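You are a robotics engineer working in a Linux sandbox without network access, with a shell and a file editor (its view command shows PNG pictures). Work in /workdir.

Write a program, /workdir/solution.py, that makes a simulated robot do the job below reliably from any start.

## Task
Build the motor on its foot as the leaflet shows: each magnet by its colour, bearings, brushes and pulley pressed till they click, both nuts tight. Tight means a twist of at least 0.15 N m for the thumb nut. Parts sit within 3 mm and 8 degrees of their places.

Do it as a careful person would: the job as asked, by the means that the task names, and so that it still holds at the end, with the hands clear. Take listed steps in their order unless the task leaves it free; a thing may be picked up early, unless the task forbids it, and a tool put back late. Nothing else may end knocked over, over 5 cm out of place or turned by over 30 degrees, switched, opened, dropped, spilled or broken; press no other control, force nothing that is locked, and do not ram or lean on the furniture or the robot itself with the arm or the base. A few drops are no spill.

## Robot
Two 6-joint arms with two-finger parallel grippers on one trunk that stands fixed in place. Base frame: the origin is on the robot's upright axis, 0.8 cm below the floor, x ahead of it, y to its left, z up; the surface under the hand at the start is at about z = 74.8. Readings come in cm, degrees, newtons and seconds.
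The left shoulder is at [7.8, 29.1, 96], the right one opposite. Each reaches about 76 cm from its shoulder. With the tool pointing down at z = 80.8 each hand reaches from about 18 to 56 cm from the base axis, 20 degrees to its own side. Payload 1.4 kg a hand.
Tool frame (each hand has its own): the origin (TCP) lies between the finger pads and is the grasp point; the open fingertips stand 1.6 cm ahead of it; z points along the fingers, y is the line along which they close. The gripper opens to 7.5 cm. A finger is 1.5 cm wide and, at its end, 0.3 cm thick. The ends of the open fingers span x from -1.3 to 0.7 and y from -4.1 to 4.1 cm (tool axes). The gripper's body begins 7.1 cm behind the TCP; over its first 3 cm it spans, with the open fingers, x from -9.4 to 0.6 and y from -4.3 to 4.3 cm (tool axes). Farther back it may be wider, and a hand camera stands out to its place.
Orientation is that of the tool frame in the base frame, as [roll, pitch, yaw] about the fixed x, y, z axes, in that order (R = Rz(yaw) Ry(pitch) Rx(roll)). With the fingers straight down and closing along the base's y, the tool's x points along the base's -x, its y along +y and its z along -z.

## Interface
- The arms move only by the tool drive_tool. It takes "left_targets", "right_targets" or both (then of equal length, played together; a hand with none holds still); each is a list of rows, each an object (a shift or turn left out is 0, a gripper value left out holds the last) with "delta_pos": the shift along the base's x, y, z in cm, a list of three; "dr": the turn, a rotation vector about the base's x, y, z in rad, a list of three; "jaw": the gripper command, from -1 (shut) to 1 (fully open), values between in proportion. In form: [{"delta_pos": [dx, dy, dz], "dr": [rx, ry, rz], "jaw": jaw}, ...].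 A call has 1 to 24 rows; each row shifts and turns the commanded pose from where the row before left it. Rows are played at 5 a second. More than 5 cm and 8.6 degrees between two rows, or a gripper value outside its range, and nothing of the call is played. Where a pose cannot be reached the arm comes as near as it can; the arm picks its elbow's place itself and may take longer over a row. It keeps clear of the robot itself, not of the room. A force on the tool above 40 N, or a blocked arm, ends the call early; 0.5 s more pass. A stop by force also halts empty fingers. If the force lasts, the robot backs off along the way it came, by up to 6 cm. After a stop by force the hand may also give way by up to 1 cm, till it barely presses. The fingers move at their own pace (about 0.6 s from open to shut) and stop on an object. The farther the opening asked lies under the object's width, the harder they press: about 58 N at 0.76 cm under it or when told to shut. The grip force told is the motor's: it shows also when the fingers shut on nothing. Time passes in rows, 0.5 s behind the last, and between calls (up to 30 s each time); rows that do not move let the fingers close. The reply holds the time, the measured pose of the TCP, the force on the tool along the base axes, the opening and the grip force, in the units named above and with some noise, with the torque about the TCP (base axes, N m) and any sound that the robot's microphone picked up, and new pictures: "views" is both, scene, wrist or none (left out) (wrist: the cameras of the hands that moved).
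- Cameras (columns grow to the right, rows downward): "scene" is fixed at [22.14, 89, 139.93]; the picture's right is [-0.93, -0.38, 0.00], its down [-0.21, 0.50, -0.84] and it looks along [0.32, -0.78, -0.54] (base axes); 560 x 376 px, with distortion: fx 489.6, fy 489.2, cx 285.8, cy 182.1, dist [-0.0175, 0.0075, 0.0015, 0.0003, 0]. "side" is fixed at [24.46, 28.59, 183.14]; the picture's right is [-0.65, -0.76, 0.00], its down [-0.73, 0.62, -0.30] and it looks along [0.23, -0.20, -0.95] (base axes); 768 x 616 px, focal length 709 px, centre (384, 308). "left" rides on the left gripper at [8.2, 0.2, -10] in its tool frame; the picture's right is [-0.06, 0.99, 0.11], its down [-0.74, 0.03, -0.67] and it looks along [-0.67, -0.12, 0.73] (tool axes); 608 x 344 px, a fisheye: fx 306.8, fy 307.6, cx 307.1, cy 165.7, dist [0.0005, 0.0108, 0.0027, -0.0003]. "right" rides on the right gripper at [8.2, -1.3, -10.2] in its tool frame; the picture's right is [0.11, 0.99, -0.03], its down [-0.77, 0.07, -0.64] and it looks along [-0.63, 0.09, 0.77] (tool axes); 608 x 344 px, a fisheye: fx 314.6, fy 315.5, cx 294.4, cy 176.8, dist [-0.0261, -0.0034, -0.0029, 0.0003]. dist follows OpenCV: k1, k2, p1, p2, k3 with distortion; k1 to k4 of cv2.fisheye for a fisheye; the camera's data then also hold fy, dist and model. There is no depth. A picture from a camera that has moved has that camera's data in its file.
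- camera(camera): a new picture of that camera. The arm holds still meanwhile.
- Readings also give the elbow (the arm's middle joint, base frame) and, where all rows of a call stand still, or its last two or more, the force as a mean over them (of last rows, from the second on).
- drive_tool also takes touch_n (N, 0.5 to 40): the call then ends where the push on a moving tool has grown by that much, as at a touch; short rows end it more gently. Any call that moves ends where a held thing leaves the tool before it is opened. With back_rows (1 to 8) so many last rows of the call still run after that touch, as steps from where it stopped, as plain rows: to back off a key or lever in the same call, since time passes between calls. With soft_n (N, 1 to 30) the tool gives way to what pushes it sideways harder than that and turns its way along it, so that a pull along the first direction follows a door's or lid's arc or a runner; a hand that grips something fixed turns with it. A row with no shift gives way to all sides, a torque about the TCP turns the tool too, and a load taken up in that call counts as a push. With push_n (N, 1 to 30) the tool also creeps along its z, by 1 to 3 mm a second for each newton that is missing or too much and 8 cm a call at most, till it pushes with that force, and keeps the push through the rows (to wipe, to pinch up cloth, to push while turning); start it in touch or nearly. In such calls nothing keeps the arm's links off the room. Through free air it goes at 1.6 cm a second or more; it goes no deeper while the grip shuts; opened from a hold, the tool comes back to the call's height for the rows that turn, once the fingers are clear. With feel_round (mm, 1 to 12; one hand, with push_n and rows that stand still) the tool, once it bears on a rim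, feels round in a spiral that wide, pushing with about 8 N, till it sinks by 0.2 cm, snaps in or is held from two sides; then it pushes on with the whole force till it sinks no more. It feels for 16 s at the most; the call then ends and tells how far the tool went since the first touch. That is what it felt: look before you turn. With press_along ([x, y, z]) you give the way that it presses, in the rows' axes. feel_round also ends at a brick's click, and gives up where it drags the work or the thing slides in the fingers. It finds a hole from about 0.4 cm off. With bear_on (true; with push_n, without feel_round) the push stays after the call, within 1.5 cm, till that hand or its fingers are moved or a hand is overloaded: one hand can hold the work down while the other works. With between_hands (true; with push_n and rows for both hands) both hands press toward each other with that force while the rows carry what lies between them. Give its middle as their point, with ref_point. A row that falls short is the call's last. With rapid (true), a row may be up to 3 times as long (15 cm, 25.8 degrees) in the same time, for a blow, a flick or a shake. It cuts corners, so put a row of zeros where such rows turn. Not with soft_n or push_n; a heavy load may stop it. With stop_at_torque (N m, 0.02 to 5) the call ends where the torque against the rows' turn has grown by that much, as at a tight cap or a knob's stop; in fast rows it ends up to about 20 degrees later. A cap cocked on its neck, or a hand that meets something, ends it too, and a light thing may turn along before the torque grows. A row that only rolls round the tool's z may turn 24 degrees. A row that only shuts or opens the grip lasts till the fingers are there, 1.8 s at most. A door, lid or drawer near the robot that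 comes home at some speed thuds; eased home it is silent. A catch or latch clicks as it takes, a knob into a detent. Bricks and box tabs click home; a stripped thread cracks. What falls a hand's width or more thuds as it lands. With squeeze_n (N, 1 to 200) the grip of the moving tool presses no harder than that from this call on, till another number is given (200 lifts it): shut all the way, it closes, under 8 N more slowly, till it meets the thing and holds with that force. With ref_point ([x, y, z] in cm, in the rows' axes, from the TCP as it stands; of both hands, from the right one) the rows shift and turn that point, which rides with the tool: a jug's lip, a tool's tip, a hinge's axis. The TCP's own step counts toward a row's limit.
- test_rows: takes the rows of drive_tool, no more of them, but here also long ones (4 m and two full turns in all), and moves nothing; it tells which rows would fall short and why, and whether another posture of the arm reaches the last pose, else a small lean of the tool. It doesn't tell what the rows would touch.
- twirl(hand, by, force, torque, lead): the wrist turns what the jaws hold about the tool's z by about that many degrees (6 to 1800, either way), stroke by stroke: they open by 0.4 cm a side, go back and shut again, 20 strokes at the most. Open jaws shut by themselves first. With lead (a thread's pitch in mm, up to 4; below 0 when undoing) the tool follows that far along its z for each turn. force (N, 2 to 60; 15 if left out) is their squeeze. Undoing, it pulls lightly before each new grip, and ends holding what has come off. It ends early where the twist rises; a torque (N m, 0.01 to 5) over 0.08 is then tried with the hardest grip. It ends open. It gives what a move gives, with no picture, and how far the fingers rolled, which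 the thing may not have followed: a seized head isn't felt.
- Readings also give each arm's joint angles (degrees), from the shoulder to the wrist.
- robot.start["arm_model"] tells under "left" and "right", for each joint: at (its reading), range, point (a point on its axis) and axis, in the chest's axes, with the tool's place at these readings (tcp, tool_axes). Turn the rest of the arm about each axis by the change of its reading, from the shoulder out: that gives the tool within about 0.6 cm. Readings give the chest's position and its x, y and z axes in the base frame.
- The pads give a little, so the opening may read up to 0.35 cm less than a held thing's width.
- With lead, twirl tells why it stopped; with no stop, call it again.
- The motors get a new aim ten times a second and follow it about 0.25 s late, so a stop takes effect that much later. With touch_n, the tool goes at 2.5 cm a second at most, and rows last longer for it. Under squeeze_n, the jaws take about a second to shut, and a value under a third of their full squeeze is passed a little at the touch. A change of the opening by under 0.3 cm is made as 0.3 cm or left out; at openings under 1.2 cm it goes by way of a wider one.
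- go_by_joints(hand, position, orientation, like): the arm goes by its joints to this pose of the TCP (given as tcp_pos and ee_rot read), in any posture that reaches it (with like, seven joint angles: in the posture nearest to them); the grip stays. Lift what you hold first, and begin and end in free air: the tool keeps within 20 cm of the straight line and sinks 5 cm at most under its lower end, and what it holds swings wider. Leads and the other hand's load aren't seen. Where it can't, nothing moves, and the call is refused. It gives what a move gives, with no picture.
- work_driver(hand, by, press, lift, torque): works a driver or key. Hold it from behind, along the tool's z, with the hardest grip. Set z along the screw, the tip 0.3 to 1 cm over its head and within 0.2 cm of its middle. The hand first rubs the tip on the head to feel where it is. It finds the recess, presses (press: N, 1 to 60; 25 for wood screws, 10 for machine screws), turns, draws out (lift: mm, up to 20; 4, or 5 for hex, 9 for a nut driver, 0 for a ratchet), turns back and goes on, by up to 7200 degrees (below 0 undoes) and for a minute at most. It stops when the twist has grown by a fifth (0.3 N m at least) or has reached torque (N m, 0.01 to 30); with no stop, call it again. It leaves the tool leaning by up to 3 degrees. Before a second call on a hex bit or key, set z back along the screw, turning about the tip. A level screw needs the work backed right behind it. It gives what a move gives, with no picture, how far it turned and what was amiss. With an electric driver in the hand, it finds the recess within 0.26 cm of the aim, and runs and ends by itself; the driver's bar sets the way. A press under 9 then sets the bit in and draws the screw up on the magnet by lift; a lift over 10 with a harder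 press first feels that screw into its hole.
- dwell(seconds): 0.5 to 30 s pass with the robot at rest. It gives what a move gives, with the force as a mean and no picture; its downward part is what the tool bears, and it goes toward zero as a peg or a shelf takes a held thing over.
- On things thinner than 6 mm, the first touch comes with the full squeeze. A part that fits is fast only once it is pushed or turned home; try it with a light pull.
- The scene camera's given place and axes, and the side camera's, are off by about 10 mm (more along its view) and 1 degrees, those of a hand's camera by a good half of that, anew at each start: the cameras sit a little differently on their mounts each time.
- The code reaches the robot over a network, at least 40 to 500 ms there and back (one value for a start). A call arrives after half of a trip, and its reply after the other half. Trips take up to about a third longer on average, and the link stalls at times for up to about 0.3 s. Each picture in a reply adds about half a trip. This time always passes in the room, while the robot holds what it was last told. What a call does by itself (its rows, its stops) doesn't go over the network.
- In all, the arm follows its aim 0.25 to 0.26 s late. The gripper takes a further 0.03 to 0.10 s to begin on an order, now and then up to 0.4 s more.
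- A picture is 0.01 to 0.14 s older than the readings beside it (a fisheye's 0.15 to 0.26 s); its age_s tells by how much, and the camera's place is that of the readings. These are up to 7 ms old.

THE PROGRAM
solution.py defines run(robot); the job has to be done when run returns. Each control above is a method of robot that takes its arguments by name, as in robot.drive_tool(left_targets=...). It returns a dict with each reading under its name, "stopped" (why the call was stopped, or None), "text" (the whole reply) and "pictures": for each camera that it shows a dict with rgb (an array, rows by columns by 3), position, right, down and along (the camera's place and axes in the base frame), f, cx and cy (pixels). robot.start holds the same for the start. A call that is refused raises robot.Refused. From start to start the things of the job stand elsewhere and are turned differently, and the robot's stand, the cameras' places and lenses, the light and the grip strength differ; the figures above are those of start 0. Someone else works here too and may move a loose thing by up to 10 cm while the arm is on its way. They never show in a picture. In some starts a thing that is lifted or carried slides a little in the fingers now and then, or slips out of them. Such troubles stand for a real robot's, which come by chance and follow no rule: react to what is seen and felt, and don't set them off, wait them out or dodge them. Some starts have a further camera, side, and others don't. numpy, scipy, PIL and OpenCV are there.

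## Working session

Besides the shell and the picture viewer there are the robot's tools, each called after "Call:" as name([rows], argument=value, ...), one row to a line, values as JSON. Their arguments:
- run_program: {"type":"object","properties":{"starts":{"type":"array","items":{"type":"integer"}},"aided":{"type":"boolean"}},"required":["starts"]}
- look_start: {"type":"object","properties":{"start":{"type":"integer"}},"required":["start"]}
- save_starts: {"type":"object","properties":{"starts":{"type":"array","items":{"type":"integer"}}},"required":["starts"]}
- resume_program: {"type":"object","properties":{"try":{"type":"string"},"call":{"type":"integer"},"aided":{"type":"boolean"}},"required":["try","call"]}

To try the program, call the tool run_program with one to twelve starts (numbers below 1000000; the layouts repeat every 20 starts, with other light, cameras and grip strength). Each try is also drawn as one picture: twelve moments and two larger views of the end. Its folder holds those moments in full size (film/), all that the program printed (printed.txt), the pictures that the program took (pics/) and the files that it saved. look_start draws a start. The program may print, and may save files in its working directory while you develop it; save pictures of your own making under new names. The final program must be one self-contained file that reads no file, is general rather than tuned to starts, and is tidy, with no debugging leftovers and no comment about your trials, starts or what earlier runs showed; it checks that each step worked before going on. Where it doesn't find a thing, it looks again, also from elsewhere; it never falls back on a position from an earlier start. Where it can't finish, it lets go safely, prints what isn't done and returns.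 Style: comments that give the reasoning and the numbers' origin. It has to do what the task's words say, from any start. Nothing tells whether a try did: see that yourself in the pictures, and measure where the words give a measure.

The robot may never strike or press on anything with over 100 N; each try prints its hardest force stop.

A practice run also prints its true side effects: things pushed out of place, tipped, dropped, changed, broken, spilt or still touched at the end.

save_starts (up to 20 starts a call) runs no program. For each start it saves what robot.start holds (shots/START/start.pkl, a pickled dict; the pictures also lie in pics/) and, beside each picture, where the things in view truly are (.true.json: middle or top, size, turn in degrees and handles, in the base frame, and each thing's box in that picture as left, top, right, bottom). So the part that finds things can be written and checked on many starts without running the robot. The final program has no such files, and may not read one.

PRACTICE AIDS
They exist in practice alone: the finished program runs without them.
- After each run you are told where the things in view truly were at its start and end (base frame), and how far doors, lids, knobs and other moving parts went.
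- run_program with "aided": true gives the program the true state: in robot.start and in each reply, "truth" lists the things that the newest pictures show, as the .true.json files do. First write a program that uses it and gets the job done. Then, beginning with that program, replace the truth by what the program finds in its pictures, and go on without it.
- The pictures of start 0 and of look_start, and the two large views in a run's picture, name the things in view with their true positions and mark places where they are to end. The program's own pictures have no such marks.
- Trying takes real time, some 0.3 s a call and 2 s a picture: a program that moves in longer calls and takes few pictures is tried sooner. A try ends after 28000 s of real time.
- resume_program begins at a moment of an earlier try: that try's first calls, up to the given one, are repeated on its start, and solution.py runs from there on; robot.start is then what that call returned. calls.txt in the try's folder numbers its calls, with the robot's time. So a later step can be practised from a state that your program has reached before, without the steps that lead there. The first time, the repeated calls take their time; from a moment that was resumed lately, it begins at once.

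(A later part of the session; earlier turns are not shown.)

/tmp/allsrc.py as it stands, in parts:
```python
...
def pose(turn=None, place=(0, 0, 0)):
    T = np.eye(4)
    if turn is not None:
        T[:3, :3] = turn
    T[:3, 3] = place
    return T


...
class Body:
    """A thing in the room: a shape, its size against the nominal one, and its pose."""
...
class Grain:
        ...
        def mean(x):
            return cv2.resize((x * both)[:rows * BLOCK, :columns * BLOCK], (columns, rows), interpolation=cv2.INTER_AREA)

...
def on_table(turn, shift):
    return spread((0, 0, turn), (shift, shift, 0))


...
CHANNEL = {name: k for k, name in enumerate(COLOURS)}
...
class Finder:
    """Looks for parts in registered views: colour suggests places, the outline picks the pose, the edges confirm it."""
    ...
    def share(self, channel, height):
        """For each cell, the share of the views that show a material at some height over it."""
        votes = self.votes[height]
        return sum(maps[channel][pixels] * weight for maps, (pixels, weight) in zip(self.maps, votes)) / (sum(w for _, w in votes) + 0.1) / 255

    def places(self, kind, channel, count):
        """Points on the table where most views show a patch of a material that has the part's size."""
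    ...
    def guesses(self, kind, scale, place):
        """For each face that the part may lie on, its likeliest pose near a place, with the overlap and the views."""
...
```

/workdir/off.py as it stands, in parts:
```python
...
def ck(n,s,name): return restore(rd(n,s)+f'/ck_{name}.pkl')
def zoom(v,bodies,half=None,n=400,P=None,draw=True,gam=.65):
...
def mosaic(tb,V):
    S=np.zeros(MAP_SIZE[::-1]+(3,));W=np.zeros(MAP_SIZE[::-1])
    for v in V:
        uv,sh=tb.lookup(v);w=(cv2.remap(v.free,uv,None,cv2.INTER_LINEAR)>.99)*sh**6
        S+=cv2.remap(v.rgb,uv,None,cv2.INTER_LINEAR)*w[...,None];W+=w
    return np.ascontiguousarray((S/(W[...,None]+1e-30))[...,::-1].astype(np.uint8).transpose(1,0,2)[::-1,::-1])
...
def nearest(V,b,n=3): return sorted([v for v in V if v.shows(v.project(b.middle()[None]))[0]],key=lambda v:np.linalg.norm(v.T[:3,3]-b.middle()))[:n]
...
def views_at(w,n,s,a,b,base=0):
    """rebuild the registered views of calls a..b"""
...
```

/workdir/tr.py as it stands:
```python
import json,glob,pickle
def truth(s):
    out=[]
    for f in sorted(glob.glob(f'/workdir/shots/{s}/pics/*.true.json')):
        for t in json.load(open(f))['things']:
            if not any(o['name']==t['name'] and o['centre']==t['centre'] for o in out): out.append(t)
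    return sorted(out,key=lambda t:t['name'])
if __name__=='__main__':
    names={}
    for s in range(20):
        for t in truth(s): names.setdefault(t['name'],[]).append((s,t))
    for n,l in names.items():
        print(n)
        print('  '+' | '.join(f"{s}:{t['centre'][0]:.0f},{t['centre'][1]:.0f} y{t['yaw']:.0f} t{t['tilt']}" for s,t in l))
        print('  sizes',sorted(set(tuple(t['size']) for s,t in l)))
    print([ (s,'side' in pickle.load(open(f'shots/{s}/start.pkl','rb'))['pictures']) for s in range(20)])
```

```bash
cd /workdir && cat src/i_watch.py && sed -n 1,330p src/j_hands.py
```

```text
# ---------------------------------------------------------------- choosing where to look from

class Outlook:
    """What a hand's camera would see from a tool pose."""
    project = View.project

    def __init__(self, arm, tool, width):
        self.lens, self.T = arm.lens, tool @ arm.mount
        self.hands = lambda: ((tool, width), (arm.other.tool(), arm.other.width))


def insight(view, body, others, point, reach):
    """How well (an inverse covariance) a body's edges round a point tell its place in a view."""
    eye = view.T[:3, 3]
    points, directions = body.edges(eye)
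    near = np.linalg.norm(points - point, axis=1) < reach
    points, directions = points[near], directions[near]
    seen = unhidden(view, points, [b for b in others if b is not body], 0.25)
    across = unit(np.cross(points[seen] - eye, directions[seen])) * view.lens.focal[0] / np.linalg.norm(point - eye)
    # An edge is placed to 0.3 pixels at best; but a dozen points or fewer are easily laid on some other thing's edges.
    return across.T @ across / (20 + len(across)) / 0.3 ** 2 / (1 + (12 / max(len(across), 1)) ** 3)


def outlooks(room, arm, point, rng, near=21, far=35, count=9000):
    """Joint angles, well clear of everything, from which the arm's camera has a point in its picture."""
    azimuth, height = rng.uniform(0, 2 * math.pi, count), np.radians(rng.uniform(15, 70, count))
    along = np.c_[np.cos(azimuth) * np.cos(height), np.sin(azimuth) * np.cos(height), -np.sin(height)]
    right = unit(np.cross(UP, along))
    # The point is to lie in the half of the picture that the fingers leave free.
    aside = Rotation.from_euler("ZYX", rng.uniform([-170, -34, -19], [170, 34, -3], (count, 3)), degrees=True).as_matrix()
    cameras = np.tile(np.eye(4), (count, 1, 1))
    cameras[:, :3, :3] = np.stack([right, np.cross(along, right), along], -1) @ aside
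    cameras[:, :3, 3] = point - along * rng.uniform(near, far, (count, 1))
    q, margins = arm.kin.solve(cameras @ inverse(arm.mount))
    q = q[margins > 6]
    for every in (6, 1):
        balls = arm_balls(arm, q, OPEN)[:, ::-every]
        q = q[(room.gaps(balls).min(1) > 2.2) & (room.arm_gaps(arm, balls).min(1) > 1.5)]
    return q


def travel(arm, q):
    """About how many cm the hand moves on the way to joint angles."""
    return np.linalg.norm((q - arm.angles()) * LEVERS, axis=-1)


def insights(room, views, body, point, reach):
    return sum((insight(view, body, room.bodies, point, reach) for view in views), np.eye(3) / 0.3 ** 2)


def best_outlooks(room, arm, bodies, point, known, rng, reach, stay):
    """Where an arm's camera adds most to what the known views tell of the bodies' places round a point; None is to stay."""
    before = [insights(room, known, body, point, reach) for body in bodies]

    def doubt(q):
        view, apart = Outlook(arm, arm.kin.forward(q), OPEN), room.arm_gaps(arm, arm_balls(arm, q, OPEN)).min()
        variance = sum(np.trace(np.linalg.inv(H + insight(view, body, room.bodies, point, reach))) for body, H in zip(bodies, before))
        return variance * np.interp(apart, [0.5, 1.5, 4], [100, 1.6, 1])

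    found = [(doubt(q) * (1 + travel(arm, q) / 150), q) for q in outlooks(room, arm, point, rng)[:70]]
    if stay and arm.width > OPEN - 0.5:
        found.append((0.8 * doubt(arm.angles()), None))
    return [q for _, q in sorted(found, key=lambda pair: pair[0])]


# ---------------------------------------------------------------- looking, picking and placing

# Postures whose pictures overlap and cover an arm's side of the table, with the fingers 15 cm or more above it.
SURVEY = np.array([[-35, 12, 92, 76, 90, 0], [-25, 42, 58, 70, 90, -80], [-10, 42, 58, 80, 110, 70], [0, 0, 110, 70, 90, 0],
                   [10, 42, 58, 75, 70, -70], [25, 45, 55, 60, 90, 0], [30, 42, 58, 75, 70, 85], [50, 25, 80, 75, 105, 90],
                   [50, 10, 95, 75, 90, 20]], float)
HAND_HEIGHT = 25.0                     # the hands start about this far above the table


class Worker:
    def __init__(self, robot):
        self.robot = robot
        self.arms = left, right = [Arm(robot, "left"), Arm(robot, "right")]
        left.other, right.other = right, left
        self.table = Table(left.reading[2, 3] - HAND_HEIGHT)
        self.room = Room(self.table)
        self.rng = np.random.default_rng(0)
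        self.motor, self.keep_free, self.last_seen, self.flaws = [], [], [], []
        self.scale, self.sway, self.searches, self.doubted, self.block_drawn = None, 1.5, 0, set(), False
        self.sweeps, self.sweep_way, self.sweep_extra = 0, np.zeros(3), 0.0

    def picture(self, arm):
        reply = self.robot.camera(camera=arm.side)
        return View(arm, reply["pictures"][arm.side])

    def look(self, arm):
        view = self.picture(arm)
        self.table.register(view)
        arm.believe(view.T @ inverse(arm.mount))
        return view

    def survey(self):
        views = []
        self.arms[1].follow([SURVEY[0]])
        for arm in self.arms:
            own = []
            for q in SURVEY:
                arm.follow([q], 4.0, jaw=0)
                own.append(self.picture(arm))
            arm.follow([HOME], 4.0, jaw=OPEN)
            own.append(self.picture(arm))
            find_mount(arm, own[::3])
            views += own
        for view in views:
            view.T = view.predicted()
        self.table.calibrate(self.arms, views)
        for arm in self.arms:
            # The ranges hold for the readings, and the wrist stops 3 degrees short of their ends; half of that is in every margin.
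            arm.kin.range = arm.kin.range + arm.offset[:, None] + np.outer([0, 0, 0, 1, 1, 1], [1.5, -1.5])
        return views

    def sweep(self):
        """New views of the whole table, each from a little beside a posture of the survey."""
        views = []
        for arm in self.arms:
            self.park(arm.other)
            for q in SURVEY + self.rng.uniform(-1, 1, SURVEY.shape) * [7, 0, 0, 5, 5, 20]:
                with contextlib.suppress(Failure):
                    self.go(arm, q, 0)
                    views.append(self.look(arm))
        return views

    def look_round(self, point):
        """Views of a point from above, from up to four different sides."""
        views = []
        for arm in self.arms * 2:
            q = outlooks(self.room, arm, point, self.rng, 24, 40)
            if len(q):
                eyes = unit((arm.kin.forward(q) @ arm.mount)[:, :3, 3] - point)
                alike = sum(np.exp(6 * eyes @ unit(view.T[:3, 3] - point) - 6) for view in views)
                with contextlib.suppress(Failure):
                    self.go(arm, q[(travel(arm, q) / 60 + 2 * alike - 2 * eyes[:, 2]).argmin()], OPEN)
                    views.append(self.look(arm))
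        return views

    def missing(self):
        known = [body.kind for body in self.room.bodies]
        return [kind for kind, (_, count) in KIT.items() for _ in range(count - known.count(kind))]

    def forget(self, body):
        if body in self.room.without(*self.motor):
            self.room.bodies.remove(body)
            self.last_seen.append(np.r_[body.middle()[:2], self.table.z])

    def find_anew(self, body, *riders):
        """Looks from several sides for a loose body near where it is thought to be; its riders go along."""
        views = self.look_round(body.middle())
        found = views and Finder(self.room, views, self.room.without(body, *riders), body.middle()).collect([body.kind], self.scale)
        if not found:
            self.forget(body)
            raise Failure(f"the {body.kind} isn't found again")
        say("anew", body.kind, difference(found[0].T, body.T) * [57, 57, 57, 1, 1, 1], found[0].merit, tr(body.kind))
        for each in (*riders, body):
            each.T = found[0].T @ inverse(body.T) @ each.T

    def review(self, views):
        """Forgets the loose things that views from near by don't show in their places."""
        for body in self.room.without(*self.motor, *(arm.held for arm in self.arms)):
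            near = [view for view in views if np.linalg.norm(view.T[:3, 3] - body.middle()) < 45]
            fit = Fit([body.at(body.T)], near, on_table(2, 0.15), self.room.without(body))
            if fit.count > 25 and fit.support < 0.27:
                say("review: lost", body.kind, "%.2f" % fit.support, fit.count, body.middle(), tr(body.kind))
                self.forget(body)

    def take_stock(self, views, near=None):
        """Looks in views for what is missing: first the foot, which tells the kit's size, then the block, which may hold parts."""
        if not views:
            return
        self.review(views)
        self.searches += near is None
        finder = Finder(self.room, views, self.room.bodies, near, min(self.searches, 4))
        if not self.motor:
            self.motor = finder.collect(["foot"], None)
            self.room.bodies += self.motor
        if self.motor:
            self.scale = self.motor[0].scale
            for wanted in ({"block"}, KIT.keys() - {"block"}):
                new = finder.collect([kind for kind in self.missing() if kind in wanted], self.scale)
                say("found", *[f"{b.kind[:5]}{b.middle()[:2].round(1)}{b.T[2,2]:.0f}/{b.merit:.2f}" for b in new])
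                self.room.bodies += new
        self.room.map_unknown()

    def look_again(self):
        """Looks for missing parts where they were last seen, then in the block, then all over the table."""
        def look_where_lost():
            for _ in range(4):
                if self.missing() and self.last_seen:
                    place = self.last_seen.pop(0)
                    say("LOOK AGAIN", self.missing(), place)
                    self.take_stock(self.look_round(place), place)
            self.last_seen = []

        look_where_lost()
        for block in [body for body in self.room.bodies if body.kind == "block" and "brush" in self.missing()]:
            with contextlib.suppress(Failure):
                self.find_anew(block)
            self.last_seen.append(block.world([POCKET, 0, 0.6]))
        look_where_lost()
        if self.missing():
            say("LOOK AGAIN", self.missing(), None)
            self.take_stock(self.sweep())
        look_where_lost()

    def headroom(self, arm, T, width, polite=False):
        """How far above pose T the hand is out from between things; if polite, it stays short of the other arm."""
        heights = np.array([0, 1.5, 3, 4.5, 6, 8, 10, 12])
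        q, margins = arm.kin.solve([shifted(T, height * UP) for height in heights])
        balls = arm_balls(arm, q, width)
        apart = self.room.arm_gaps(arm, balls).min(1)
        count = max(np.cumprod((margins > 3) & ((apart >= min(apart[0], 0.5)) | (not polite))).sum(), 1)
        return heights[np.minimum(self.room.gaps(balls[:count], (arm.held,)).min(1), 1.8).argmax()]

    def go(self, arm, goal, jaw=None, polite=False):
        """Moves through free air to a tool pose or to joint angles. Unless it is polite, the other arm makes way for it."""
        width = arm.width if jaw is None else jaw
        rise = self.headroom(arm, arm.tool(), arm.width, polite)
        if rise:
            self.glide(arm, shifted(arm.tool(), rise * UP), step=1.5, polite=polite)
        T = goal if np.ndim(goal) == 2 else arm.kin.forward(goal)
        rise = self.headroom(arm, T, width, polite)
        q = arm.kin.solve([shifted(T, rise * UP), T])[0]
        free = self.room.arm_gaps(arm, arm_balls(arm, q, width)).min() > 0.5
        corners = self.room.route(arm, q[0], width) if free else None
        if corners is None and not polite:
            self.park(arm.other)
            corners = self.room.route(arm, q[0], width)
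        if corners is None:
            raise Failure(f"the {arm.side} arm finds no free way")
        if np.abs(q[0] - arm.q).max() > 20:
            arm.residue = np.zeros(6)
        stopped = arm.follow(corners, jaw=jaw) or rise and arm.follow(arm.line(shifted(T, 0.8 * rise * UP), T), 1.2)
        if stopped:
            raise Failure(f"the {arm.side} arm was stopped: {stopped}")

    def park(self, arm):
        if np.abs(arm.angles() - HOME).max() > 5:
            self.go(arm, HOME, polite=True)

    def glide(self, arm, *poses, step=0.7, polite=False, **options):
        """Moves along straight lines through tool poses. Returns why it stopped early, or None."""
        corners = arm.line(*poses)
        if not polite and self.room.arm_gaps(arm, arm_balls(arm, np.array(corners), arm.width)).min() < 0.5:
            self.park(arm.other)
        return arm.follow(corners, step, **options)

    def slide(self, arm, shift, step=1.0, **options):
        return self.glide(arm, shifted(arm.tool(), shift), step=step, **options)

    def locate(self, arm, body, turn, shift):
        """Finds a body on the table anew. It lies at a known height, so a misfit in height is the camera's."""
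        view = self.look(arm)
        bases = [spread((0, 0, k * turn), (k * shift, k * shift, 0.08)) for k in (1, 3)]
        fit = widening_fit([body], [view], bases, self.room.without(body), 0.4)
        body.T = shifted(body.T, -fit.twist[5] * UP)
        arm.believe(shifted(arm.tool(), -fit.twist[5] * UP))
        return fit

    def pinch(self, grasp):
        arm, body = grasp.arm, grasp.body
        T = body.T @ inverse(grasp.hold)
        rise = min(body.corners()[:, 2].max() - apply(T, TIP)[2], 2.5) + 1.8
        self.go(arm, shifted(T, rise * UP), grasp.opening)
        fit = self.locate(arm, body, 4, 0.3)
        say("pick", body.kind, arm.side, "lean %.0f open %.1f" % (lean(arm.tool()), grasp.opening), fit.twist[2:], "sup %.2f" % fit.support)
        # A middling match is worth one second look. With few edge points the part is hidden, and the fingers will tell.
        if fit.support < (0.23 if body.kind in self.doubted else 0.33) and fit.count > 15:
            self.doubted.add(body.kind)
            self.forget(body)
            raise Failure(f"the {body.kind} isn't where it was")
        T = body.T @ inverse(grasp.hold)
        self.glide(arm, shifted(T, (rise - 1.3) * UP), step=1.0)
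        self.glide(arm, shifted(T, 0.2 * UP))
        fit = self.locate(arm, body, 1, 0.1)
        T = body.T @ inverse(grasp.hold)
        e0 = apply(T, TIP) - apply(arm.tool(), TIP)
        e1 = arm.trim(T)
        say("  refit", fit.twist[3:], "err", e0, e1)
        arm.grip(0)
        self.feel_hold(grasp)

    def scoop(self, body, block):
        """Takes a brush out of the block's round pocket and lays it on the table, or first brings it away from the wall."""
        headings, leans = (a.ravel() for a in np.meshgrid(np.arange(-180, 180, 4), np.arange(12, 49, 4)))

        def poses(depth):
            # This offset from the pocket's middle lets both edges of the tapered fingers meet its rim together.
            aside = compass(*headings) * (0.024 * leans - 0.42)[:, None]
            return downward(block.world([POCKET, 0, 2.4 - depth]) + aside + np.outer(0.6 * np.sin(np.radians(leans)), UP), headings, leans)

        self.find_anew(body)
        # By as much as the last sweep went too far or fell short, the next one is shorter or longer.
        self.sweep_extra = np.clip(self.sweep_extra - 0.8 * (body.middle() - block.world([POCKET, 0, 0])) @ self.sweep_way, -0.5, 0.3)
        self.sweep_way = np.zeros(3)
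        tools, across = poses(0.7), unit(np.cross(UP, body.T[:3, 2]))
        # Where the brush crosses the line between the fingers' deepest corners, and half its width there.
        square = tools[:, :3, 1] @ across
        offsets, halves = (body.middle() - apply(tools, CORNER)) @ across / square, 0.59 * body.scale / np.abs(square)
        # For combing, the opened hand is tilted so that one finger reaches down by the wall and the other stays above the block.
        outs, combs = np.sign(offsets)[:, None] * tools[:, :3, 1], tools.copy()
        tilts = Rotation.from_rotvec(18 * np.cross(outs, UP), degrees=True)
        combs[:, :3, :3] = tilts.as_matrix() @ tools[:, :3, :3]
        combs = shifted(combs, apply(tools - combs, CORNER) + 0.85 * outs + 3.6 * tilts.apply(outs))
        by_wall = np.abs(offsets) > np.maximum(0.8 * body.scale - halves, 0.15)
        costs = np.array([rating(self.room, arm, tools, 2.2, block) + reach_cost(self.room, arm, poses(1.7))
                          + np.where(by_wall, rating(self.room, arm, combs, 7.2, block), 0) for arm in self.arms])
        # The fingers' wedge stands upright at a lean of about 24 degrees.
        costs += np.where(np.abs(square) > 0.6, np.abs(leans - 24) / 12 + 3 * np.abs(offsets) + 20 * halves, np.inf)
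        # Where three sweeps haven't helped, other headings are tried, and a far block is drawn nearer.
        costs += 8 * (self.sweeps > 3) * np.sin(np.radians(2 * headings + self.rng.uniform(0, 360)))
        side, k = np.unravel_index(costs.argmin(), costs.shape)
        if np.isinf(costs.min()) or self.sweeps == 3 and by_wall[k] and leans[k] > 40 and not self.block_drawn:
            self.sweeps += 1
            return self.rake(block)
        arm, opening = self.arms[side], min(2 * halves[k] + 0.75, 2.05 * body.scale)
        say("scoop", arm.side, headings[k], leans[k], "square %.2f offset %.2f" % (square[k], offsets[k]), block.local(body.middle()))
        if by_wall[k]:
            self.sweeps, self.sweep_way = self.sweeps + 1, -outs[k]
            # The more the finger leans, the thicker is the part of it that meets the brush.
            thickness = np.interp(leans[k], [36, 48], [0.2, 0.65])
            return self.comb(arm, block, inverse(block.T) @ combs[k], np.sign(offsets[k]), halves[k] + thickness - self.sweep_extra)
        self.go(arm, poses(-2.5)[k], opening)
        for depth in (-0.3, 0.6):
            self.locate(arm, block, 1.5, 0.2)
            T = shifted(poses(depth)[k], np.clip(offsets[k], -0.1, 0.1) * tools[k, :3, 1])
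            self.glide(arm, T, free=depth < 0)
            e = arm.trim(T, across=0.08, along=0.25)
        self.land(arm)
        say("  at", e, block.local(apply(arm.tool(), CORNER)))
        arm.wiggle(0.2)
        # The fingers go deeper as they close.
        for width in (opening, opening - 0.32):
            arm.play([arm.command] * 2, jaw=width)
            self.land(arm)
            say("  at", arm.width, block.local(apply(arm.tool(), CORNER)))
        self.views = [self.picture(arm)]
        snap(self, "scoop")
        arm.grip(0)
        self.locate(arm, block, 2, 0.3)
        body.T = shifted(body.T, block.world([POCKET, 0, 1.0]) - body.middle())
        self.feel_hold(Grasp(arm, body, None, 1.18 * body.scale, opening, np.sign(square[k]) * across @ body.T[:3, :3]))
        self.lift(arm)
        self.set_down(arm, self.stops(body))

    def comb(self, arm, block, T, side, end):
        """From pose T in the block's axes, a finger goes down by the pocket's wall and opens till its pad is `end` from the middle."""
        self.go(arm, shifted(block.T @ T, 3 * UP), 7.2)
        for rise in (1.0, 0.0):
            self.locate(arm, block, 1.5, 0.2)
            self.glide(arm, shifted(block.T @ T, rise * UP))
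        e = arm.trim(block.T @ T, CORNER - [0, 3.6 * side, 0], along=0.2)
        # Its pad meets the wall about 1.66 from the middle, and pushes the block on by a millimetre or two.
        wall = 7.2 - 2.1 * (1.66 * block.scale + 0.15 - 0.85)
        arm.play([arm.command] * 2, jaw=wall)
        self.slide(arm, -1.2 * UP, 0.4, free=False)
        self.land(arm, CORNER - [0, wall / 2 * side, 0])
        say("  comb", e, arm.width, block.local(apply(arm.tool(), CORNER - [0, wall / 2 * side, 0])))
        self.views = [self.picture(arm)]
        snap(self, "comb")
        for share in (1 / 3, 2 / 3, 1):
            arm.play([arm.command], jaw=wall + 2.1 * share * max(1.66 * block.scale - end, 0))
        self.views = [self.picture(arm)]
        snap(self, "comb")
        arm.grip()
        self.slide(arm, 2.5 * UP)
        self.locate(arm, block, 2, 0.3)

    def rake(self, body):
        """Draws a thing nearer with the shut fingertips over its far edge: rolled on its side, a hand reaches 6 cm farther than it pinches."""
        arm = min(self.arms, key=lambda arm: np.linalg.norm(body.middle() - arm.kin.base))
        out = unit((body.middle() - arm.kin.base) * [1, 1, 0])
        riders = [other for other in self.room.without(body) if self.bearer(other) is body]
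        section = np.array([far * out + high * UP for far in np.arange(0, 8, 0.1) for high in np.arange(0, 6, 0.1)])
        edge = max(section[body.distance(body.middle() + section) < 0.05], key=lambda point: point @ (out + 1.5 * UP), default=0 * UP)
        stretched = downward(0, np.full(15, signed_angle(np.eye(3)[0], out, UP)), np.arange(27, 70, 3))
        tools = np.vstack([spun(T) for T in stretched])
        tools = shifted(tools, edge + 0.6 * out - apply(tools, CORNER))[tools[:, 2, 0] < 0]
        # The block has to stay within 5 cm of its place; and within 50 cm of a shoulder, reach isn't what is lacking.
        lengths = [3.0] * (not self.block_drawn) if body.kind == "block" else [7.5, 5.0, 3.0]
        for length, turn in itertools.product(lengths if (body.middle() - arm.kin.base) @ out > 50 else [], (0, 25, -25)):
            pull = about(UP, turn) @ out * -length
            costs = sum(rating(self.room, arm, shifted(tools, body.middle() + share * pull), 0.0, body) for share in (0, 0.5, 1))
            track = np.array([body_balls(body) + np.r_[share * pull, 0.8] for share in np.linspace(0, 1, 8)])
            if np.isfinite(costs.min()) and not in_the_way(self.room.without(body, *self.loose()), track + [0, 0, 0, 1.2]):
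                break
        else:
            self.forget(body)
            raise Failure(f"no hand can get at the {body.kind}")
        T = tools[(costs + 10 * tools[:, 2, 2]).argmin()]
```

```bash
cd /workdir && sed -n 330,553p src/j_hands.py
```

```text
        T = tools[(costs + 10 * tools[:, 2, 2]).argmin()]
        blockers = in_the_way([other for other in self.loose() if other not in (body, *riders)], track)
        if blockers and len(self.keep_free) < 2:
            return self.put_aside(blockers, np.vstack(track))
        self.go(arm, shifted(T, body.middle() + 2 * UP), 0)
        self.locate(arm, body, 4, 0.3)
        self.glide(arm, shifted(T, body.middle() + 0.3 * UP))
        arm.trim(shifted(T, body.middle() + 0.3 * UP), along=0.3)
        self.land(arm)
        say("rake", pull, body.kind, arm.side, T[2, 2], arm.q, apply(arm.tool(), CORNER) - body.middle(), tr(body.kind))
        arm.play([arm.q] * 3, push=-2 * UP)
        self.slide(arm, pull, 0.4, free=False)
        say("  raked", apply(arm.tool(), CORNER) - body.middle())
        arm.grip()
        self.slide(arm, 3 * UP)
        self.block_drawn |= body.kind == "block"
        for each in (body, *riders):
            each.T = shifted(each.T, pull)
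        self.find_anew(body, *riders)

    def feel_hold(self, grasp):
        """Checks what the shut fingers hold."""
        arm, body = grasp.arm, grasp.body
        skew, tips = signed_angle(body.T[:3, :3] @ grasp.way, arm.tool()[:3, 1], UP), apply(arm.tool(), TIP)
        body.T = pose(about(UP, skew), tips) @ shifted(body.T, -tips)
        fit = self.locate(arm, body, 3 + 0.2 * abs(skew), 0.15 + 0.005 * abs(skew))
        say("  width", arm.width, "%.2f" % grasp.width, "skew %.0f moved" % skew, fit.twist[2:], "sup %.2f" % fit.support)
        if abs(arm.width + 0.15 - grasp.width) > 0.45 or fit.support < 0.23 and fit.count > 15:
            arm.grip(min(arm.width + 0.6, OPEN))
            self.slide(arm, 3 * UP)
            self.forget(body)
            raise Failure(f"the fingers missed the {body.kind}")
        arm.held, arm.hold, arm.grasp = body, inverse(arm.tool()) @ body.T, grasp._replace(width=arm.width + 0.15)

    def lift(self, arm):
        weight = WEIGHTS.get(arm.held.kind, 0.1) * self.scale ** 3
        arm.expect_weight(0.4 * weight)
        self.slide(arm, 3 * UP, push=weight * UP)

    def let_go(self, arm, spare, rise):
        arm.held.T, arm.held = arm.tool() @ arm.hold, None
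        arm.grip(min(arm.grasp.width + spare, OPEN))
        self.slide(arm, rise * UP)

    def best_goal(self, arm, goals, extra=0.0, rise=0.0):
        """Of several poses, the one in which the part is best set down as it now sits in the fingers."""
        tools = goals @ inverse(arm.hold)
        for lift in (0.1, 0.4, 1.0):
            costs = rating(self.room, arm, shifted(tools, lift * UP), arm.grasp.opening, arm.held, rise) + extra
            if np.isfinite(costs.min(initial=np.inf)):
                return goals[costs.argmin()]
        raise Failure(f"the {arm.held.kind} can't be set down as it is held")

    def set_down(self, arm, goals, extra=0.0):
        body = arm.held
        try:
            goal = self.best_goal(arm, goals, extra)
        except Failure:
            goal = self.best_goal(arm, *self.rough_stops(arm))
            say("ROUGH STOP")
        self.go(arm, shifted(goal @ inverse(arm.hold), 2 * UP))
        self.measure_hold(arm, [self.look(arm)])
        T = goal @ inverse(arm.hold)
        self.glide(arm, shifted(T, 0.5 * UP))
        self.land(arm)
        say("  down", difference(arm.tool(), T) * [57, 57, 57, 1, 1, 1])
        self.let_go(arm, arm.grasp.opening - arm.grasp.width, max(3.5, body.corners()[:, 2].max() - apply(T, TIP)[2]))
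        body.T = resting(body, self.table.z)
        fit = self.locate(arm, body, 4, 0.4)
        say("  rests", fit.twist[2:], "sup %.2f" % fit.support, tr(body.kind))
        if fit.support < 0.23:
            self.forget(body)
            raise Failure(f"the {body.kind} didn't stay where it was set down")

    def lower(self, arm, depth, point=TIP):
        """Lowers the hand by the shoulder alone, so that no other joint breaks loose."""
        turn = depth / -arm.sinking(point)[2]
        return arm.play([arm.q + [0, arm.band(arm.q)[1] + turn * share, 0, 0, 0, 0] for share in np.linspace(0, 1, 7)])

    def land(self, arm, point=TIP):
        """Lowers the hand, half a centimetre at a time, till something bears it."""
        for _ in range(5):
            before, turn = apply(arm.tool(), point)[2], 0.5 / -arm.sinking(point)[2]
            start = max(arm.command[1], arm.q[1] + arm.band(arm.q)[1])
            arm.play([np.r_[arm.q[0], start + turn * share, arm.q[2:]] for share in (0.3, 0.7, 1)])
            if before - apply(arm.tool(), point)[2] < 0.2:
                break

    def measure_hold(self, arm, views):
        """Finds how the part sits in the fingers: it can turn about their closing line and slide between the pads."""
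        body = arm.held
        body.T = arm.tool() @ arm.hold
        basis = np.kron(np.eye(2), arm.tool()[:3, :3]) @ spread((0.7, 2.5, 0.7), (0.15, 0.05, 0.15))
        fit = widening_fit([body], views, (basis, 3 * basis), self.room.without(body), 0.38, pivot=apply(arm.tool(), TIP))
        before, arm.hold = arm.hold, inverse(arm.tool()) @ body.T
        say("  weight %.1f" % arm.push[2], "hold change", difference(arm.hold, before) * [57, 57, 57, 1, 1, 1], "sup %.2f" % fit.support, fit.count, np.sqrt(np.diag(fit.doubt)) * [57, 57, 57, 10, 10, 10])
        return fit

    def free_spots(self, body):
        """Places on the table with much room round them: two that each arm reaches easily, and two that both reach."""
        spots = np.array([[x, y, self.table.z] for x in range(30, 54, 2) for y in range(-36, 37, 2)], float)
        room = np.min([other.distance(spots + 0.5 * UP) - 0.4 * np.ptp(other.corners()[:, 2]) for other in self.room.without(body)], 0)
        reach = np.array([np.linalg.norm((spots - arm.kin.base)[:, :2], axis=1) for arm in self.arms])
        costs = 10 / np.maximum(room - 0.6 * body.shape.radius, 0.01) + np.clip(reach.max(0) - 52, 0, 10) / 6
        costs += np.maximum(33 - reach.min(0), 0)                      # nearer to its shoulder, a leaning hand is cramped
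        for balls in self.keep_free:
            low = balls[balls[:, 2] - balls[:, 3] < body.corners()[:, 2].max() + 2]
            if len(low):
                costs[(cdist(spots[:, :2], low[:, :2]) - low[:, 3]).min(1) < body.shape.radius + 1.5] = np.inf
        found = []
        for distances in (*reach, reach.max(0) - 8) * 2:
            totals = costs + np.maximum(np.abs(distances - 40) - 5, 0)
            if totals.min() < 12:
                found.append(spots[totals.argmin()])
                costs[np.linalg.norm(spots - found[-1], axis=1) < 7] = np.inf
        return found

    def stops(self, body):
        """Poses in which the body can be laid down for a change of grasp."""
        faces = [resting(body, self.table.z)]
        if body.kind not in ("brush", "armature") and not upright(body):
            # Set on its end a little askew, a squat part rights itself; that spares the hand some of the quarter turn.
            askew = 5 if body.shape.box[1, 2] > 3 else 25
            faces += [pose(about(axis, askew + end)) for end in (0, 180)[:1 + either_end(body)]
                      for axis in compass(0, 180, 90, 270)[:2 if askew == 5 else 4]]
        return self.placings(body, faces)

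    def rough_stops(self, arm):
        """Poses in which the held part touches the table anyhow, and what it costs that it has to tip from there to rest."""
        body = arm.held
        faces = downward(0, np.zeros(9), np.arange(-15, 46, 7.5)) @ arm.hold
        poses = self.placings(body, faces)
        tips = [10 * np.linalg.norm(difference(resting(body.at(T), 0.0), T)[:3]) for T in faces]
        return poses, np.resize(np.repeat(tips, 12), len(poses))

    def placings(self, body, faces):
        centred = [shifted(T, -body.at(T).middle() * [1, 1, 0]) for T in faces]
        centred = [grounded(body.at(T), 0.0) for T in centred]
        return np.reshape([spun(pose(None, spot), 12) @ T for spot in self.free_spots(body) for T in centred], (-1, 4, 4))

    def transfer(self, body, goals, rise, liking):
        if either_end(body) and not upright(body):
            goals = np.vstack([goals, reversed_pose(body, goals)])
        if body.T[2, 2] < -0.7 and (goals[:, 2, 2] > 0.7).all():
            # A part that lies upside down is first tipped as far as a hand can, to fall on its side or the right way up.
            for tilt in range(76, 112, 7):
                sides = self.placings(body, [pose(about(axis, tilt)) for axis in compass(0, 90, 180, 270)])
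                with contextlib.suppress(Failure):
                    plan = Transfer(self.room, self.arms, body, sides, self.stops(body), any_lean, 0.0, self.rng)
                    say("turn over", tilt, plan.direct)
                    plan.direct = False
                    return plan
        return Transfer(self.room, self.arms, body, goals, self.stops(body), liking, rise, self.rng)

    def fetch(self, body, goals, rise, liking):
        """Takes a body so that it can be set into one of the goal poses, changing the grasp on the table if need be."""
        for _ in range(8):
            if either_end(body) and body.T[2, 2] < -0.7:
                body.T = reversed_pose(body, body.T)
            block = self.bearer(body)
            if body.kind == "brush" and body.T[2, 2] > 0.7 and block:
                body.T = pose(block.T[:3, :3], body.T[:3, 3])      # its slot tells how it is turned better than its small cap does
            t0 = time.time()
            try:
                plan = self.transfer(body, goals, rise, liking)
            except Failure:
                self.get_at(body)
                continue
            say("fetch", body.kind, "hops", len(plan.best_way()) // 2, "cost %.1f" % plan.onward[0], "%.1fs" % (time.time() - t0))
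            arm = plan.grasp.arm
            self.pinch(plan.grasp)
            self.lift(arm)
            if not plan.direct:
                self.set_down(arm, plan.ends, plan.end_costs)
                continue
            if either_end(body) and plan.goal[2, 2] < -0.7:
                arm.hold, body.T = reversed_pose(body, arm.hold), reversed_pose(body, body.T)
            return arm
        raise Failure(f"the {body.kind} can't be brought into a good grasp")

    def bearer(self, body):
        """The block, if a body is in it."""
        return next((block for block in self.room.without(body) if block.kind == "block" and block.covers(body.middle())), None)

    def get_at(self, body):
        """Helps where no plain grasp is found."""
        block = self.bearer(body)
        if block and np.linalg.norm(block.local(body.middle()) - [POCKET, 0, 1]) < 1.5:
            self.scoop(body, block)
        elif not self.make_room(body):
            self.rake(block or body)

    def loose(self):
        return [body for body in self.room.without(*self.motor) if body.kind in PINCHES]

    def put_aside(self, bodies, balls):
        """Moves loose parts to where they don't touch the balls."""
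        self.keep_free.append(balls)
        try:
            for body in sorted(bodies, key=lambda body: body.T[0, 3]):
                goals = self.stops(body)
                if is_round(body):
                    goals = goals[goals[:, 2, 2] > 0.7]            # on its side it would roll off
                self.set_down(self.fetch(body, goals, 0.0, any_lean), goals)
        finally:
            self.keep_free.pop()

    def make_room(self, body):
        """Clears away the few parts that most keep an arm from a body. Tells whether there were any."""
        movable, options = [other for other in self.loose() if other is not body], {}
        for arm in self.arms:
            poses, rows = trial_grasps(body, body.corners()[:, 2].min(), self.rng, 3000)
            chosen = self.rng.permutation(np.flatnonzero(np.isfinite(reach_cost(self.room, arm, poses))))[:60]
            for T, width in zip(poses[chosen], rows[chosen, 0]):
                balls = np.vstack(swollen(arm, arm_balls(arm, arm.kin.solve([T, shifted(T, 3 * UP)])[0], min(width + 1, OPEN))))
                blockers = tuple(other for other in movable if (other.distance(balls[:, :3]) - balls[:, 3]).min() < 0.3)
                if blockers and self.room.gaps(balls, (body, *movable)).min() > 0:
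                    options.setdefault(blockers, []).append(balls)
        if not options or len(self.keep_free) > 2:
            return False
        blockers = max(options, key=lambda blockers: len(options[blockers]) / 4 ** len(blockers))
        say("make room", body.kind, [b.kind for b in blockers])
        self.put_aside(blockers, options[blockers][0])
        return True
```

```bash
cd /workdir && cat src/k_fitter.py
```

```text
# ---------------------------------------------------------------- guiding a part to its place

class Fitter(Worker):
    def tie(self, view):
        """Fits the motor's edges in a view, within what is doubtful of the view's own pose."""
        copies, lever = [body.at(body.T) for body in self.motor], np.eye(6)
        lever[3:, :3] = np.cross(np.eye(3), view.T[:3, 3] - copies[0].middle())
        doubt = lever @ np.linalg.inv(view.information) @ lever.T * 4 + spread(0.1, 0.04) ** 2
        return Fit(copies, [view], np.linalg.cholesky(doubt), self.room.without(*self.motor), 3 - view.sure, not view.sure, zoom=0.0)

    def look_at_motor(self, arm, shaken=0.0):
        """A view whose pose is tied to the motor's edges, so that errors of the table's map drop out.

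        If the hand may have shaken the motor by some cm, or its edges are missed, the motor is first found anew.
        """
        view = self.look(arm)
        fit = self.tie(view)
        if view.sure and (shaken or fit.support < 0.27):
            bases = [on_table(8 * shift, shift) for shift in (max(shaken, 0.05), 0.35, 1.2)]
            wide = widening_fit(self.motor, [view], bases, self.room.without(*self.motor), 0.3)
            if np.abs(wide.twist * [6, 6, 6, 1, 1, 1]).max() > 0.1 or wide.support < 0.27:
                say("  motor moved", wide.twist[2:5] * [57, 1, 1], "sup %.2f %.2f" % (fit.support, wide.support), wide.count, view.patches)
            fit = self.tie(view)
        if fit.support < 0.17 and fit.count > 60:
            self.views = [view]
            snap(self, "lost")
            raise Failure("the motor isn't where it was")
        view.T, view.fit = inverse(fit.change) @ view.T, fit
        arm.believe(view.T @ inverse(arm.mount))
        return view

    def find_motor(self):
        """Finds the foot anew, with all that is on it, and measures the kit's size from close by."""
        foot, others = self.motor[0], self.room.without(*self.motor)
        views = self.look_round(foot.T[:3, 3])
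        if not views:
            raise Failure("there is no room to look at the motor")
        for found in Finder(self.room, views, others, foot.T[:3, 3]).collect(["foot"], self.scale):
            # Once parts hide its coloured marks, the foot looks the same after half a turn.
            flipped = len(self.motor) > 2 and found.T[:3, 0] @ foot.T[:3, 0] < 0
            change = found.T @ pose(about(UP, 180 * flipped)) @ inverse(foot.T)
            for body in self.motor:
                body.T = change @ body.T
        fit = Fit(self.motor, views, on_table(2, 0.2), others)
        say("motor at", foot.T[:2, 3], "%.0f" % signed_angle(np.eye(3)[0], foot.T[:3, 0], UP), "sup %.2f size %.3f %.3f" % (fit.support, self.scale, fit.size), tr("foot"))
        if fit.support < 0.25:
            raise Failure("the motor isn't found")
        if len(self.motor) == 1:
            self.scale *= fit.size
            for body in self.room.bodies:
                body.scale = self.scale

    def watch(self, arm, bodies, point, known, reach, stay=True):
        """A view that adds to the known ones. Should it put the motor elsewhere, these go along."""
        before = self.motor[0].T
        for q in best_outlooks(self.room, arm, bodies, point, known, self.rng, reach, stay)[:8]:
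            with contextlib.suppress(Failure):
                if q is not None:
                    self.go(arm, q, OPEN, polite=True)
                break
        new = self.look_at_motor(arm)
        for view in known:
            view.T = self.motor[0].T @ inverse(before) @ view.T
            if view.arm is not arm:
                view.arm.believe(view.T @ inverse(view.arm.mount))
        return new

    def aim(self, arm, goal, point, care, plumb):
        """Sets the held part plumb over the pose goal(), or so that the shoulder alone lowers it there. Returns its height."""
        inside, tilt = apply(arm.hold, point), 1.0 if arm.held.shape.radius > 4 else 2.0
        for patience in (0.8, 1.1, 1.4, 1.8, 2.4, np.inf):
            T = goal()
            if is_round(arm.held):
                T = T @ pose(about(UP, signed_angle(T[:3, 0], arm.held.T[:3, 0], T[:3, 2])))
            T, way = T @ inverse(arm.hold), UP if plumb else arm.sinking(inside) / arm.sinking(inside)[2]
            miss, askew = apply(arm.tool(), inside) - apply(T, inside), np.degrees(difference(arm.tool(), T)[:3])
            height, before = miss[2], arm.q
            if max(np.linalg.norm(miss - way * height) / care, np.linalg.norm(askew) / tilt, abs(height - 0.5) / 0.2) < patience:
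                break
            if height < 0.15 or np.linalg.norm(miss - way * 0.45) > 0.5:
                self.glide(arm, shifted(T, 1.3 * UP), shifted(T, 0.5 * way), free=height > 0.15)
            else:
                arm.trim(shifted(T, way * np.clip(height, 0.35, 0.6)), inside, across=care, along=0.2, tilt=tilt, tries=2)
            if arm.q is before:
                break
            self.look_at_motor(arm)
        say("  aimed", patience, miss - way * height, "h %.2f" % height, askew)
        return height

    def sight(self, arm, target, point):
        """Measures, with both cameras, the held part and the loose part that it is to go onto."""
        body, reach, hold = arm.held, max(3.0, arm.held.shape.radius), arm.hold
        views, loose = [self.look_at_motor(arm, 0.05)], [body] + [target] * (target.kind == "armature" and self.sway > 0.3)
        for outlook in range(3):
            arm.hold, body.T = hold, arm.tool() @ hold
            views.append(self.watch(arm.other, [body, target], apply(body.T, point), views, reach, stay=not outlook))
            vague = max(np.linalg.inv(insights(self.room, views, each, apply(body.T, point), reach))[:2, :2].trace() for each in loose) ** 0.5
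            fit = self.measure_hold(arm, views)
            say("  vague %.3f" % vague)
            # A part mostly stays within a millimetre of where it was taken, so more than that needs a second witness.
            if vague < 0.08 and fit.support > 0.33 and (outlook or np.linalg.norm(fit.twist[3:]) < 0.22):
                break
        self.views = views
        if fit.support < 0.27:
            raise Failure(f"the {body.kind} isn't held as it was taken")
        if target.kind == "armature":
            if self.sway < 1:
                target.T = pose(None, self.motor[0].world([0, 0, self.motor[0].local(target.T[:3, 3])[2]]))
            basis = spread((self.sway, self.sway, 0), (0.02 * self.sway, 0.02 * self.sway, 0.05))
            fit = Fit([target], views, basis, self.room.without(target), rounds=4, pivot=target.T[:3, 3])
            say("  armature", fit.twist * [57, 57, 57, 1, 1, 1], "sup %.2f" % fit.support, target.T[:2, 2] * 57)

    def offer(self, arm, gate, target, point=(0, 0, 0), care=0.04, beyond=0.7, plumb=False):
        """Measures and aims the held part above the pose gate(), and lowers it to some cm beyond that."""
        self.glide(arm, *(shifted(gate() @ inverse(arm.hold), height * UP) for height in (1.3, 0.7)))
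        self.sight(arm, target, point)
        depth = self.aim(arm, gate, point, care, plumb) + beyond
        if plumb:
            self.slide(arm, -depth * UP, 0.3, free=False)
        else:
            self.lower(arm, depth, apply(arm.hold, point))

    def enter(self, arm, gate, target, depth, seat, guided):
        """Leads the held part into an opening, and on to a seat if there is one; gate() is its pose at the mouth.

        The shoulder alone lowers it most exactly, but on a slant, for which a part that is guided already has little room.
        """
        def is_in():
            self.look_at_motor(arm, 0.1)
            sunk = gate()[:3, 3] - arm.held.T[:3, 3]
            say("  enter", shift, "at", -sunk)
            return sunk[2] > depth and np.linalg.norm(sunk[:2]) < 0.6

        for k, shift in enumerate(((0, 0), (0, 0), (0.09, 0), (-0.09, 0), (0, 0.09), (0, -0.09))):
            self.offer(arm, lambda: shifted(gate(), [*shift, 0]), target, care=0.07 if guided else 0.04, plumb=guided and k != 1)
            snap(self, arm.held.kind)
            if not is_in():
                arm.wiggle()
                if not is_in():
                    continue
            if seat is None or self.sink(arm, seat) < 0.5:
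                return
        raise Failure(f"the {arm.held.kind} doesn't go in")

    def sink(self, arm, seat):
        """Slides the held part down its guide to a pose; returns how far above that it ends.

        Each cm that it is kept from going makes some 10 N, so the stages only grow while it does go.
        """
        height, stage, stuck = arm.held.T[2, 3] - seat[2, 3], 0.8, 0
        while stuck < 3:
            before, way = height, min(stage, height + 0.25)
            self.slide(arm, -way * UP, 0.5, free=False)
            if stuck:
                arm.wiggle()
            self.look_at_motor(arm, 0.1)
            height = arm.held.T[2, 3] - seat[2, 3]
            say("  sunk to", arm.held.T[:3, 3] - seat[:3, 3])
            if height < 0.25:
                break
            stage, stuck = (2.5 * stage, stuck) if before - height > 0.4 * way else (1.2, stuck + 1)
        return height

    def bear_down(self, arm, point, most=32):
        """Pushes down, harder and harder, at a point of the tool till something snaps home."""
        arm.push_point, touch, clicks = point, arm.q, arm.clicks
        before = apply(arm.tool(), point)
        try:
            for force in range(5, most + 1, 3):
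                if arm.play([touch] * 3, push=-force * UP) or arm.clicks > clicks:
                    break
            say("  press", force, arm.force, apply(arm.tool(), point) - before)
            arm.grip()
        finally:
            arm.push_point = TIP

    def press(self, body, height, opening):
        """Presses down on a part's top with the fingertips till something clicks."""
        tools = downward(body.world([0, 0, height]), np.arange(-180, 180, 5))
        costs = np.array([rating(self.room, arm, tools, opening, body) + travel(arm, arm.kin.solve(tools)[0]) / 10 for arm in self.arms])
        if np.isinf(costs.min()):
            raise Failure(f"no hand can press the {body.kind}")
        side, k = np.unravel_index(costs.argmin(), costs.shape)
        arm, T = self.arms[side], tools[k]
        if travel(arm, arm.kin.solve(T)[0]) > 8:
            # Till the camera has set the hand right, the fingers stand well clear of the shaft between them.
            self.go(arm, shifted(T, 1.5 * UP), 2.5 * opening)
            self.look_at_motor(arm)
            arm.trim(shifted(T, 1.5 * UP), across=0.15, along=0.4)
        arm.grip(opening)
        self.glide(arm, shifted(T, 1.3 * UP), shifted(T, 0.5 * UP))
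        self.look_at_motor(arm)
        way = arm.sinking(TIP) / arm.sinking(TIP)[2]
        arm.trim(shifted(T, 0.4 * way), across=0.07, along=0.2)
        self.lower(arm, (arm.tool() - T)[2, 3] + 0.3)
        say("  touch at", apply(arm.tool(), TIP) - apply(T, TIP))
        if np.linalg.norm(apply(arm.tool() - T, TIP)) < 1.2:
            self.bear_down(arm, TIP)
        self.slide(arm, 2 * UP)

    def click_home(self, body, seat, clicks, height, opening):
        """Presses on a part that stands in its seat's mouth till there are more clicks, and counts it to the motor."""
        body.T = shifted(seat(), 0.15 * UP)
        for _ in range(3):
            if self.clicks() <= clicks:
                self.press(body, height, opening)
        if self.clicks() <= clicks:
            raise Failure(f"the {body.kind} doesn't click")
        body.T = seat()
        self.motor.append(body)

    def clicks(self):
        return sum(arm.clicks for arm in self.arms)

    def verify(self, arm, body, seat):
        """Sees with both cameras that a part which was let go sits in its place, and counts it to the motor."""
        for fresh in (False, True):
            body.T, views = seat, []
            for each in (arm, arm.other):
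                views.append(self.watch(each, [body], body.middle(), views, body.shape.radius) if fresh else self.look_at_motor(each))
            fit = widening_fit([body], views, (spread(1.5, 0.12), spread(5, 0.5)), self.room.without(body), 0.3)
            miss = fit.twist @ np.kron(np.eye(2), seat[:3, :3])
            self.views = views
            snap(self, "done" + body.kind)
            say("CHECK", body.kind, miss * [57, 57, 57, 1, 1, 1], "sup %.2f" % fit.support, fit.count, tr(body.kind))
            if fit.support > 0.2 and np.linalg.norm(miss[3:]) < 0.3 and np.linalg.norm(miss[:3 - is_round(body)]) < math.radians(8):
                # The can and the shield have less play in their seats than the measurement has.
                body.T = seat if body.kind in ("can", "shield") else body.T
                self.motor.append(body)
                return
        if fit.support < 0.25:
            self.forget(body)
        raise Failure(f"the {body.kind} doesn't sit in its place")
```

```bash
cd /workdir && export OMP_NUM_THREADS=1 && cat > t_.py <<'E'
from off import *
import off
w=ck(34,49,'00')
V=views_at(w,34,49,44,83)
print(len(V),[b.kind for b in w.room.bodies])
F=Finder(w.room,V,w.room.bodies,None,2)
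P=np.array([30.7,15.3,w.table.z])
k=np.linalg.norm(F.cells-P,axis=-1).argmin();i,j=np.unravel_index(k,F.cells.shape[:2])
print('on table',F.on_table[i,j],i,j)
for ch in (CHANNEL['cream'],-1):
    for h in (0.6,1.8): print(ch,h,F.share(ch,h)[i-3:i+4,j-3:j+4].mean())
    print([p[:2].round(0).tolist() for p in F.places('fan',ch,20)])
pickle.dump(None,open('/tmp/x','wb'))
b=Body('fan',pose(None,P),w.scale)
ims=[]
for v in nearest(V,b,4):
    ims.append(zoom(v,[b],half=8,n=300,draw=False,gam=1))
sh=lambda a:cv2.resize(cv2.cvtColor((np.clip(a,0,1)*255).astype(np.uint8),cv2.COLOR_GRAY2BGR).transpose(1,0,2)[::-1,::-1],(600,300),interpolation=cv2.INTER_NEAREST)
top=np.hstack(ims);
mid=np.hstack([sh(F.share(CHANNEL['cream'],.6)),sh(F.share(-1,.6))])
bot=np.hstack([sh(F.on_table*1.),cv2.resize(mosaic(w.table,V),(600,300))])
cv2.imwrite('/tmp/a.png',np.vstack([top,mid,bot]))
print([(round(s,2),b.T[2,2]) for s,b,_ in F.guesses('fan',w.scale,P)])
E
python3 t_.py | head -30
```

```text
18 ['foot', 'block', 'blue magnet', 'red magnet', 'shield', 'pulley', 'spacer', 'nut', 'nut', 'can', 'bearing', 'brush', 'brush', 'bearing', 'armature']
on table True 174 29
3 0.6 0.4113982
3 1.8 0.37479997
[[74.0, 19.0], [74.0, 13.0], [78.0, -17.0], [78.0, -13.0], [76.0, 16.0], [86.0, 15.0], [76.0, -10.0], [77.0, 20.0], [86.0, 21.0], [67.0, -63.0], [74.0, 10.0], [79.0, 14.0], [83.0, 21.0], [75.0, -15.0], [23.0, -59.0], [54.0, -14.0], [82.0, 15.0], [55.0, -65.0], [81.0, -19.0], [80.0, 17.0]]
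-1 0.6 0.61013687
-1 1.8 0.56933933
[[79.0, -13.0], [79.0, -17.0], [77.0, -11.0], [75.0, 19.0], [86.0, 15.0], [57.0, -66.0], [74.0, 13.0], [52.0, 65.0], [54.0, -63.0], [82.0, -19.0], [30.0, -63.0], [40.0, -63.0], [52.0, 69.0], [68.0, -61.0], [47.0, -63.0], [34.0, -63.0], [51.0, -63.0], [58.0, -62.0], [31.0, 16.0], [86.0, 21.0]]
[(np.float64(0.35), np.float64(1.0)), (np.float64(0.35), np.float64(-1.0))]
```

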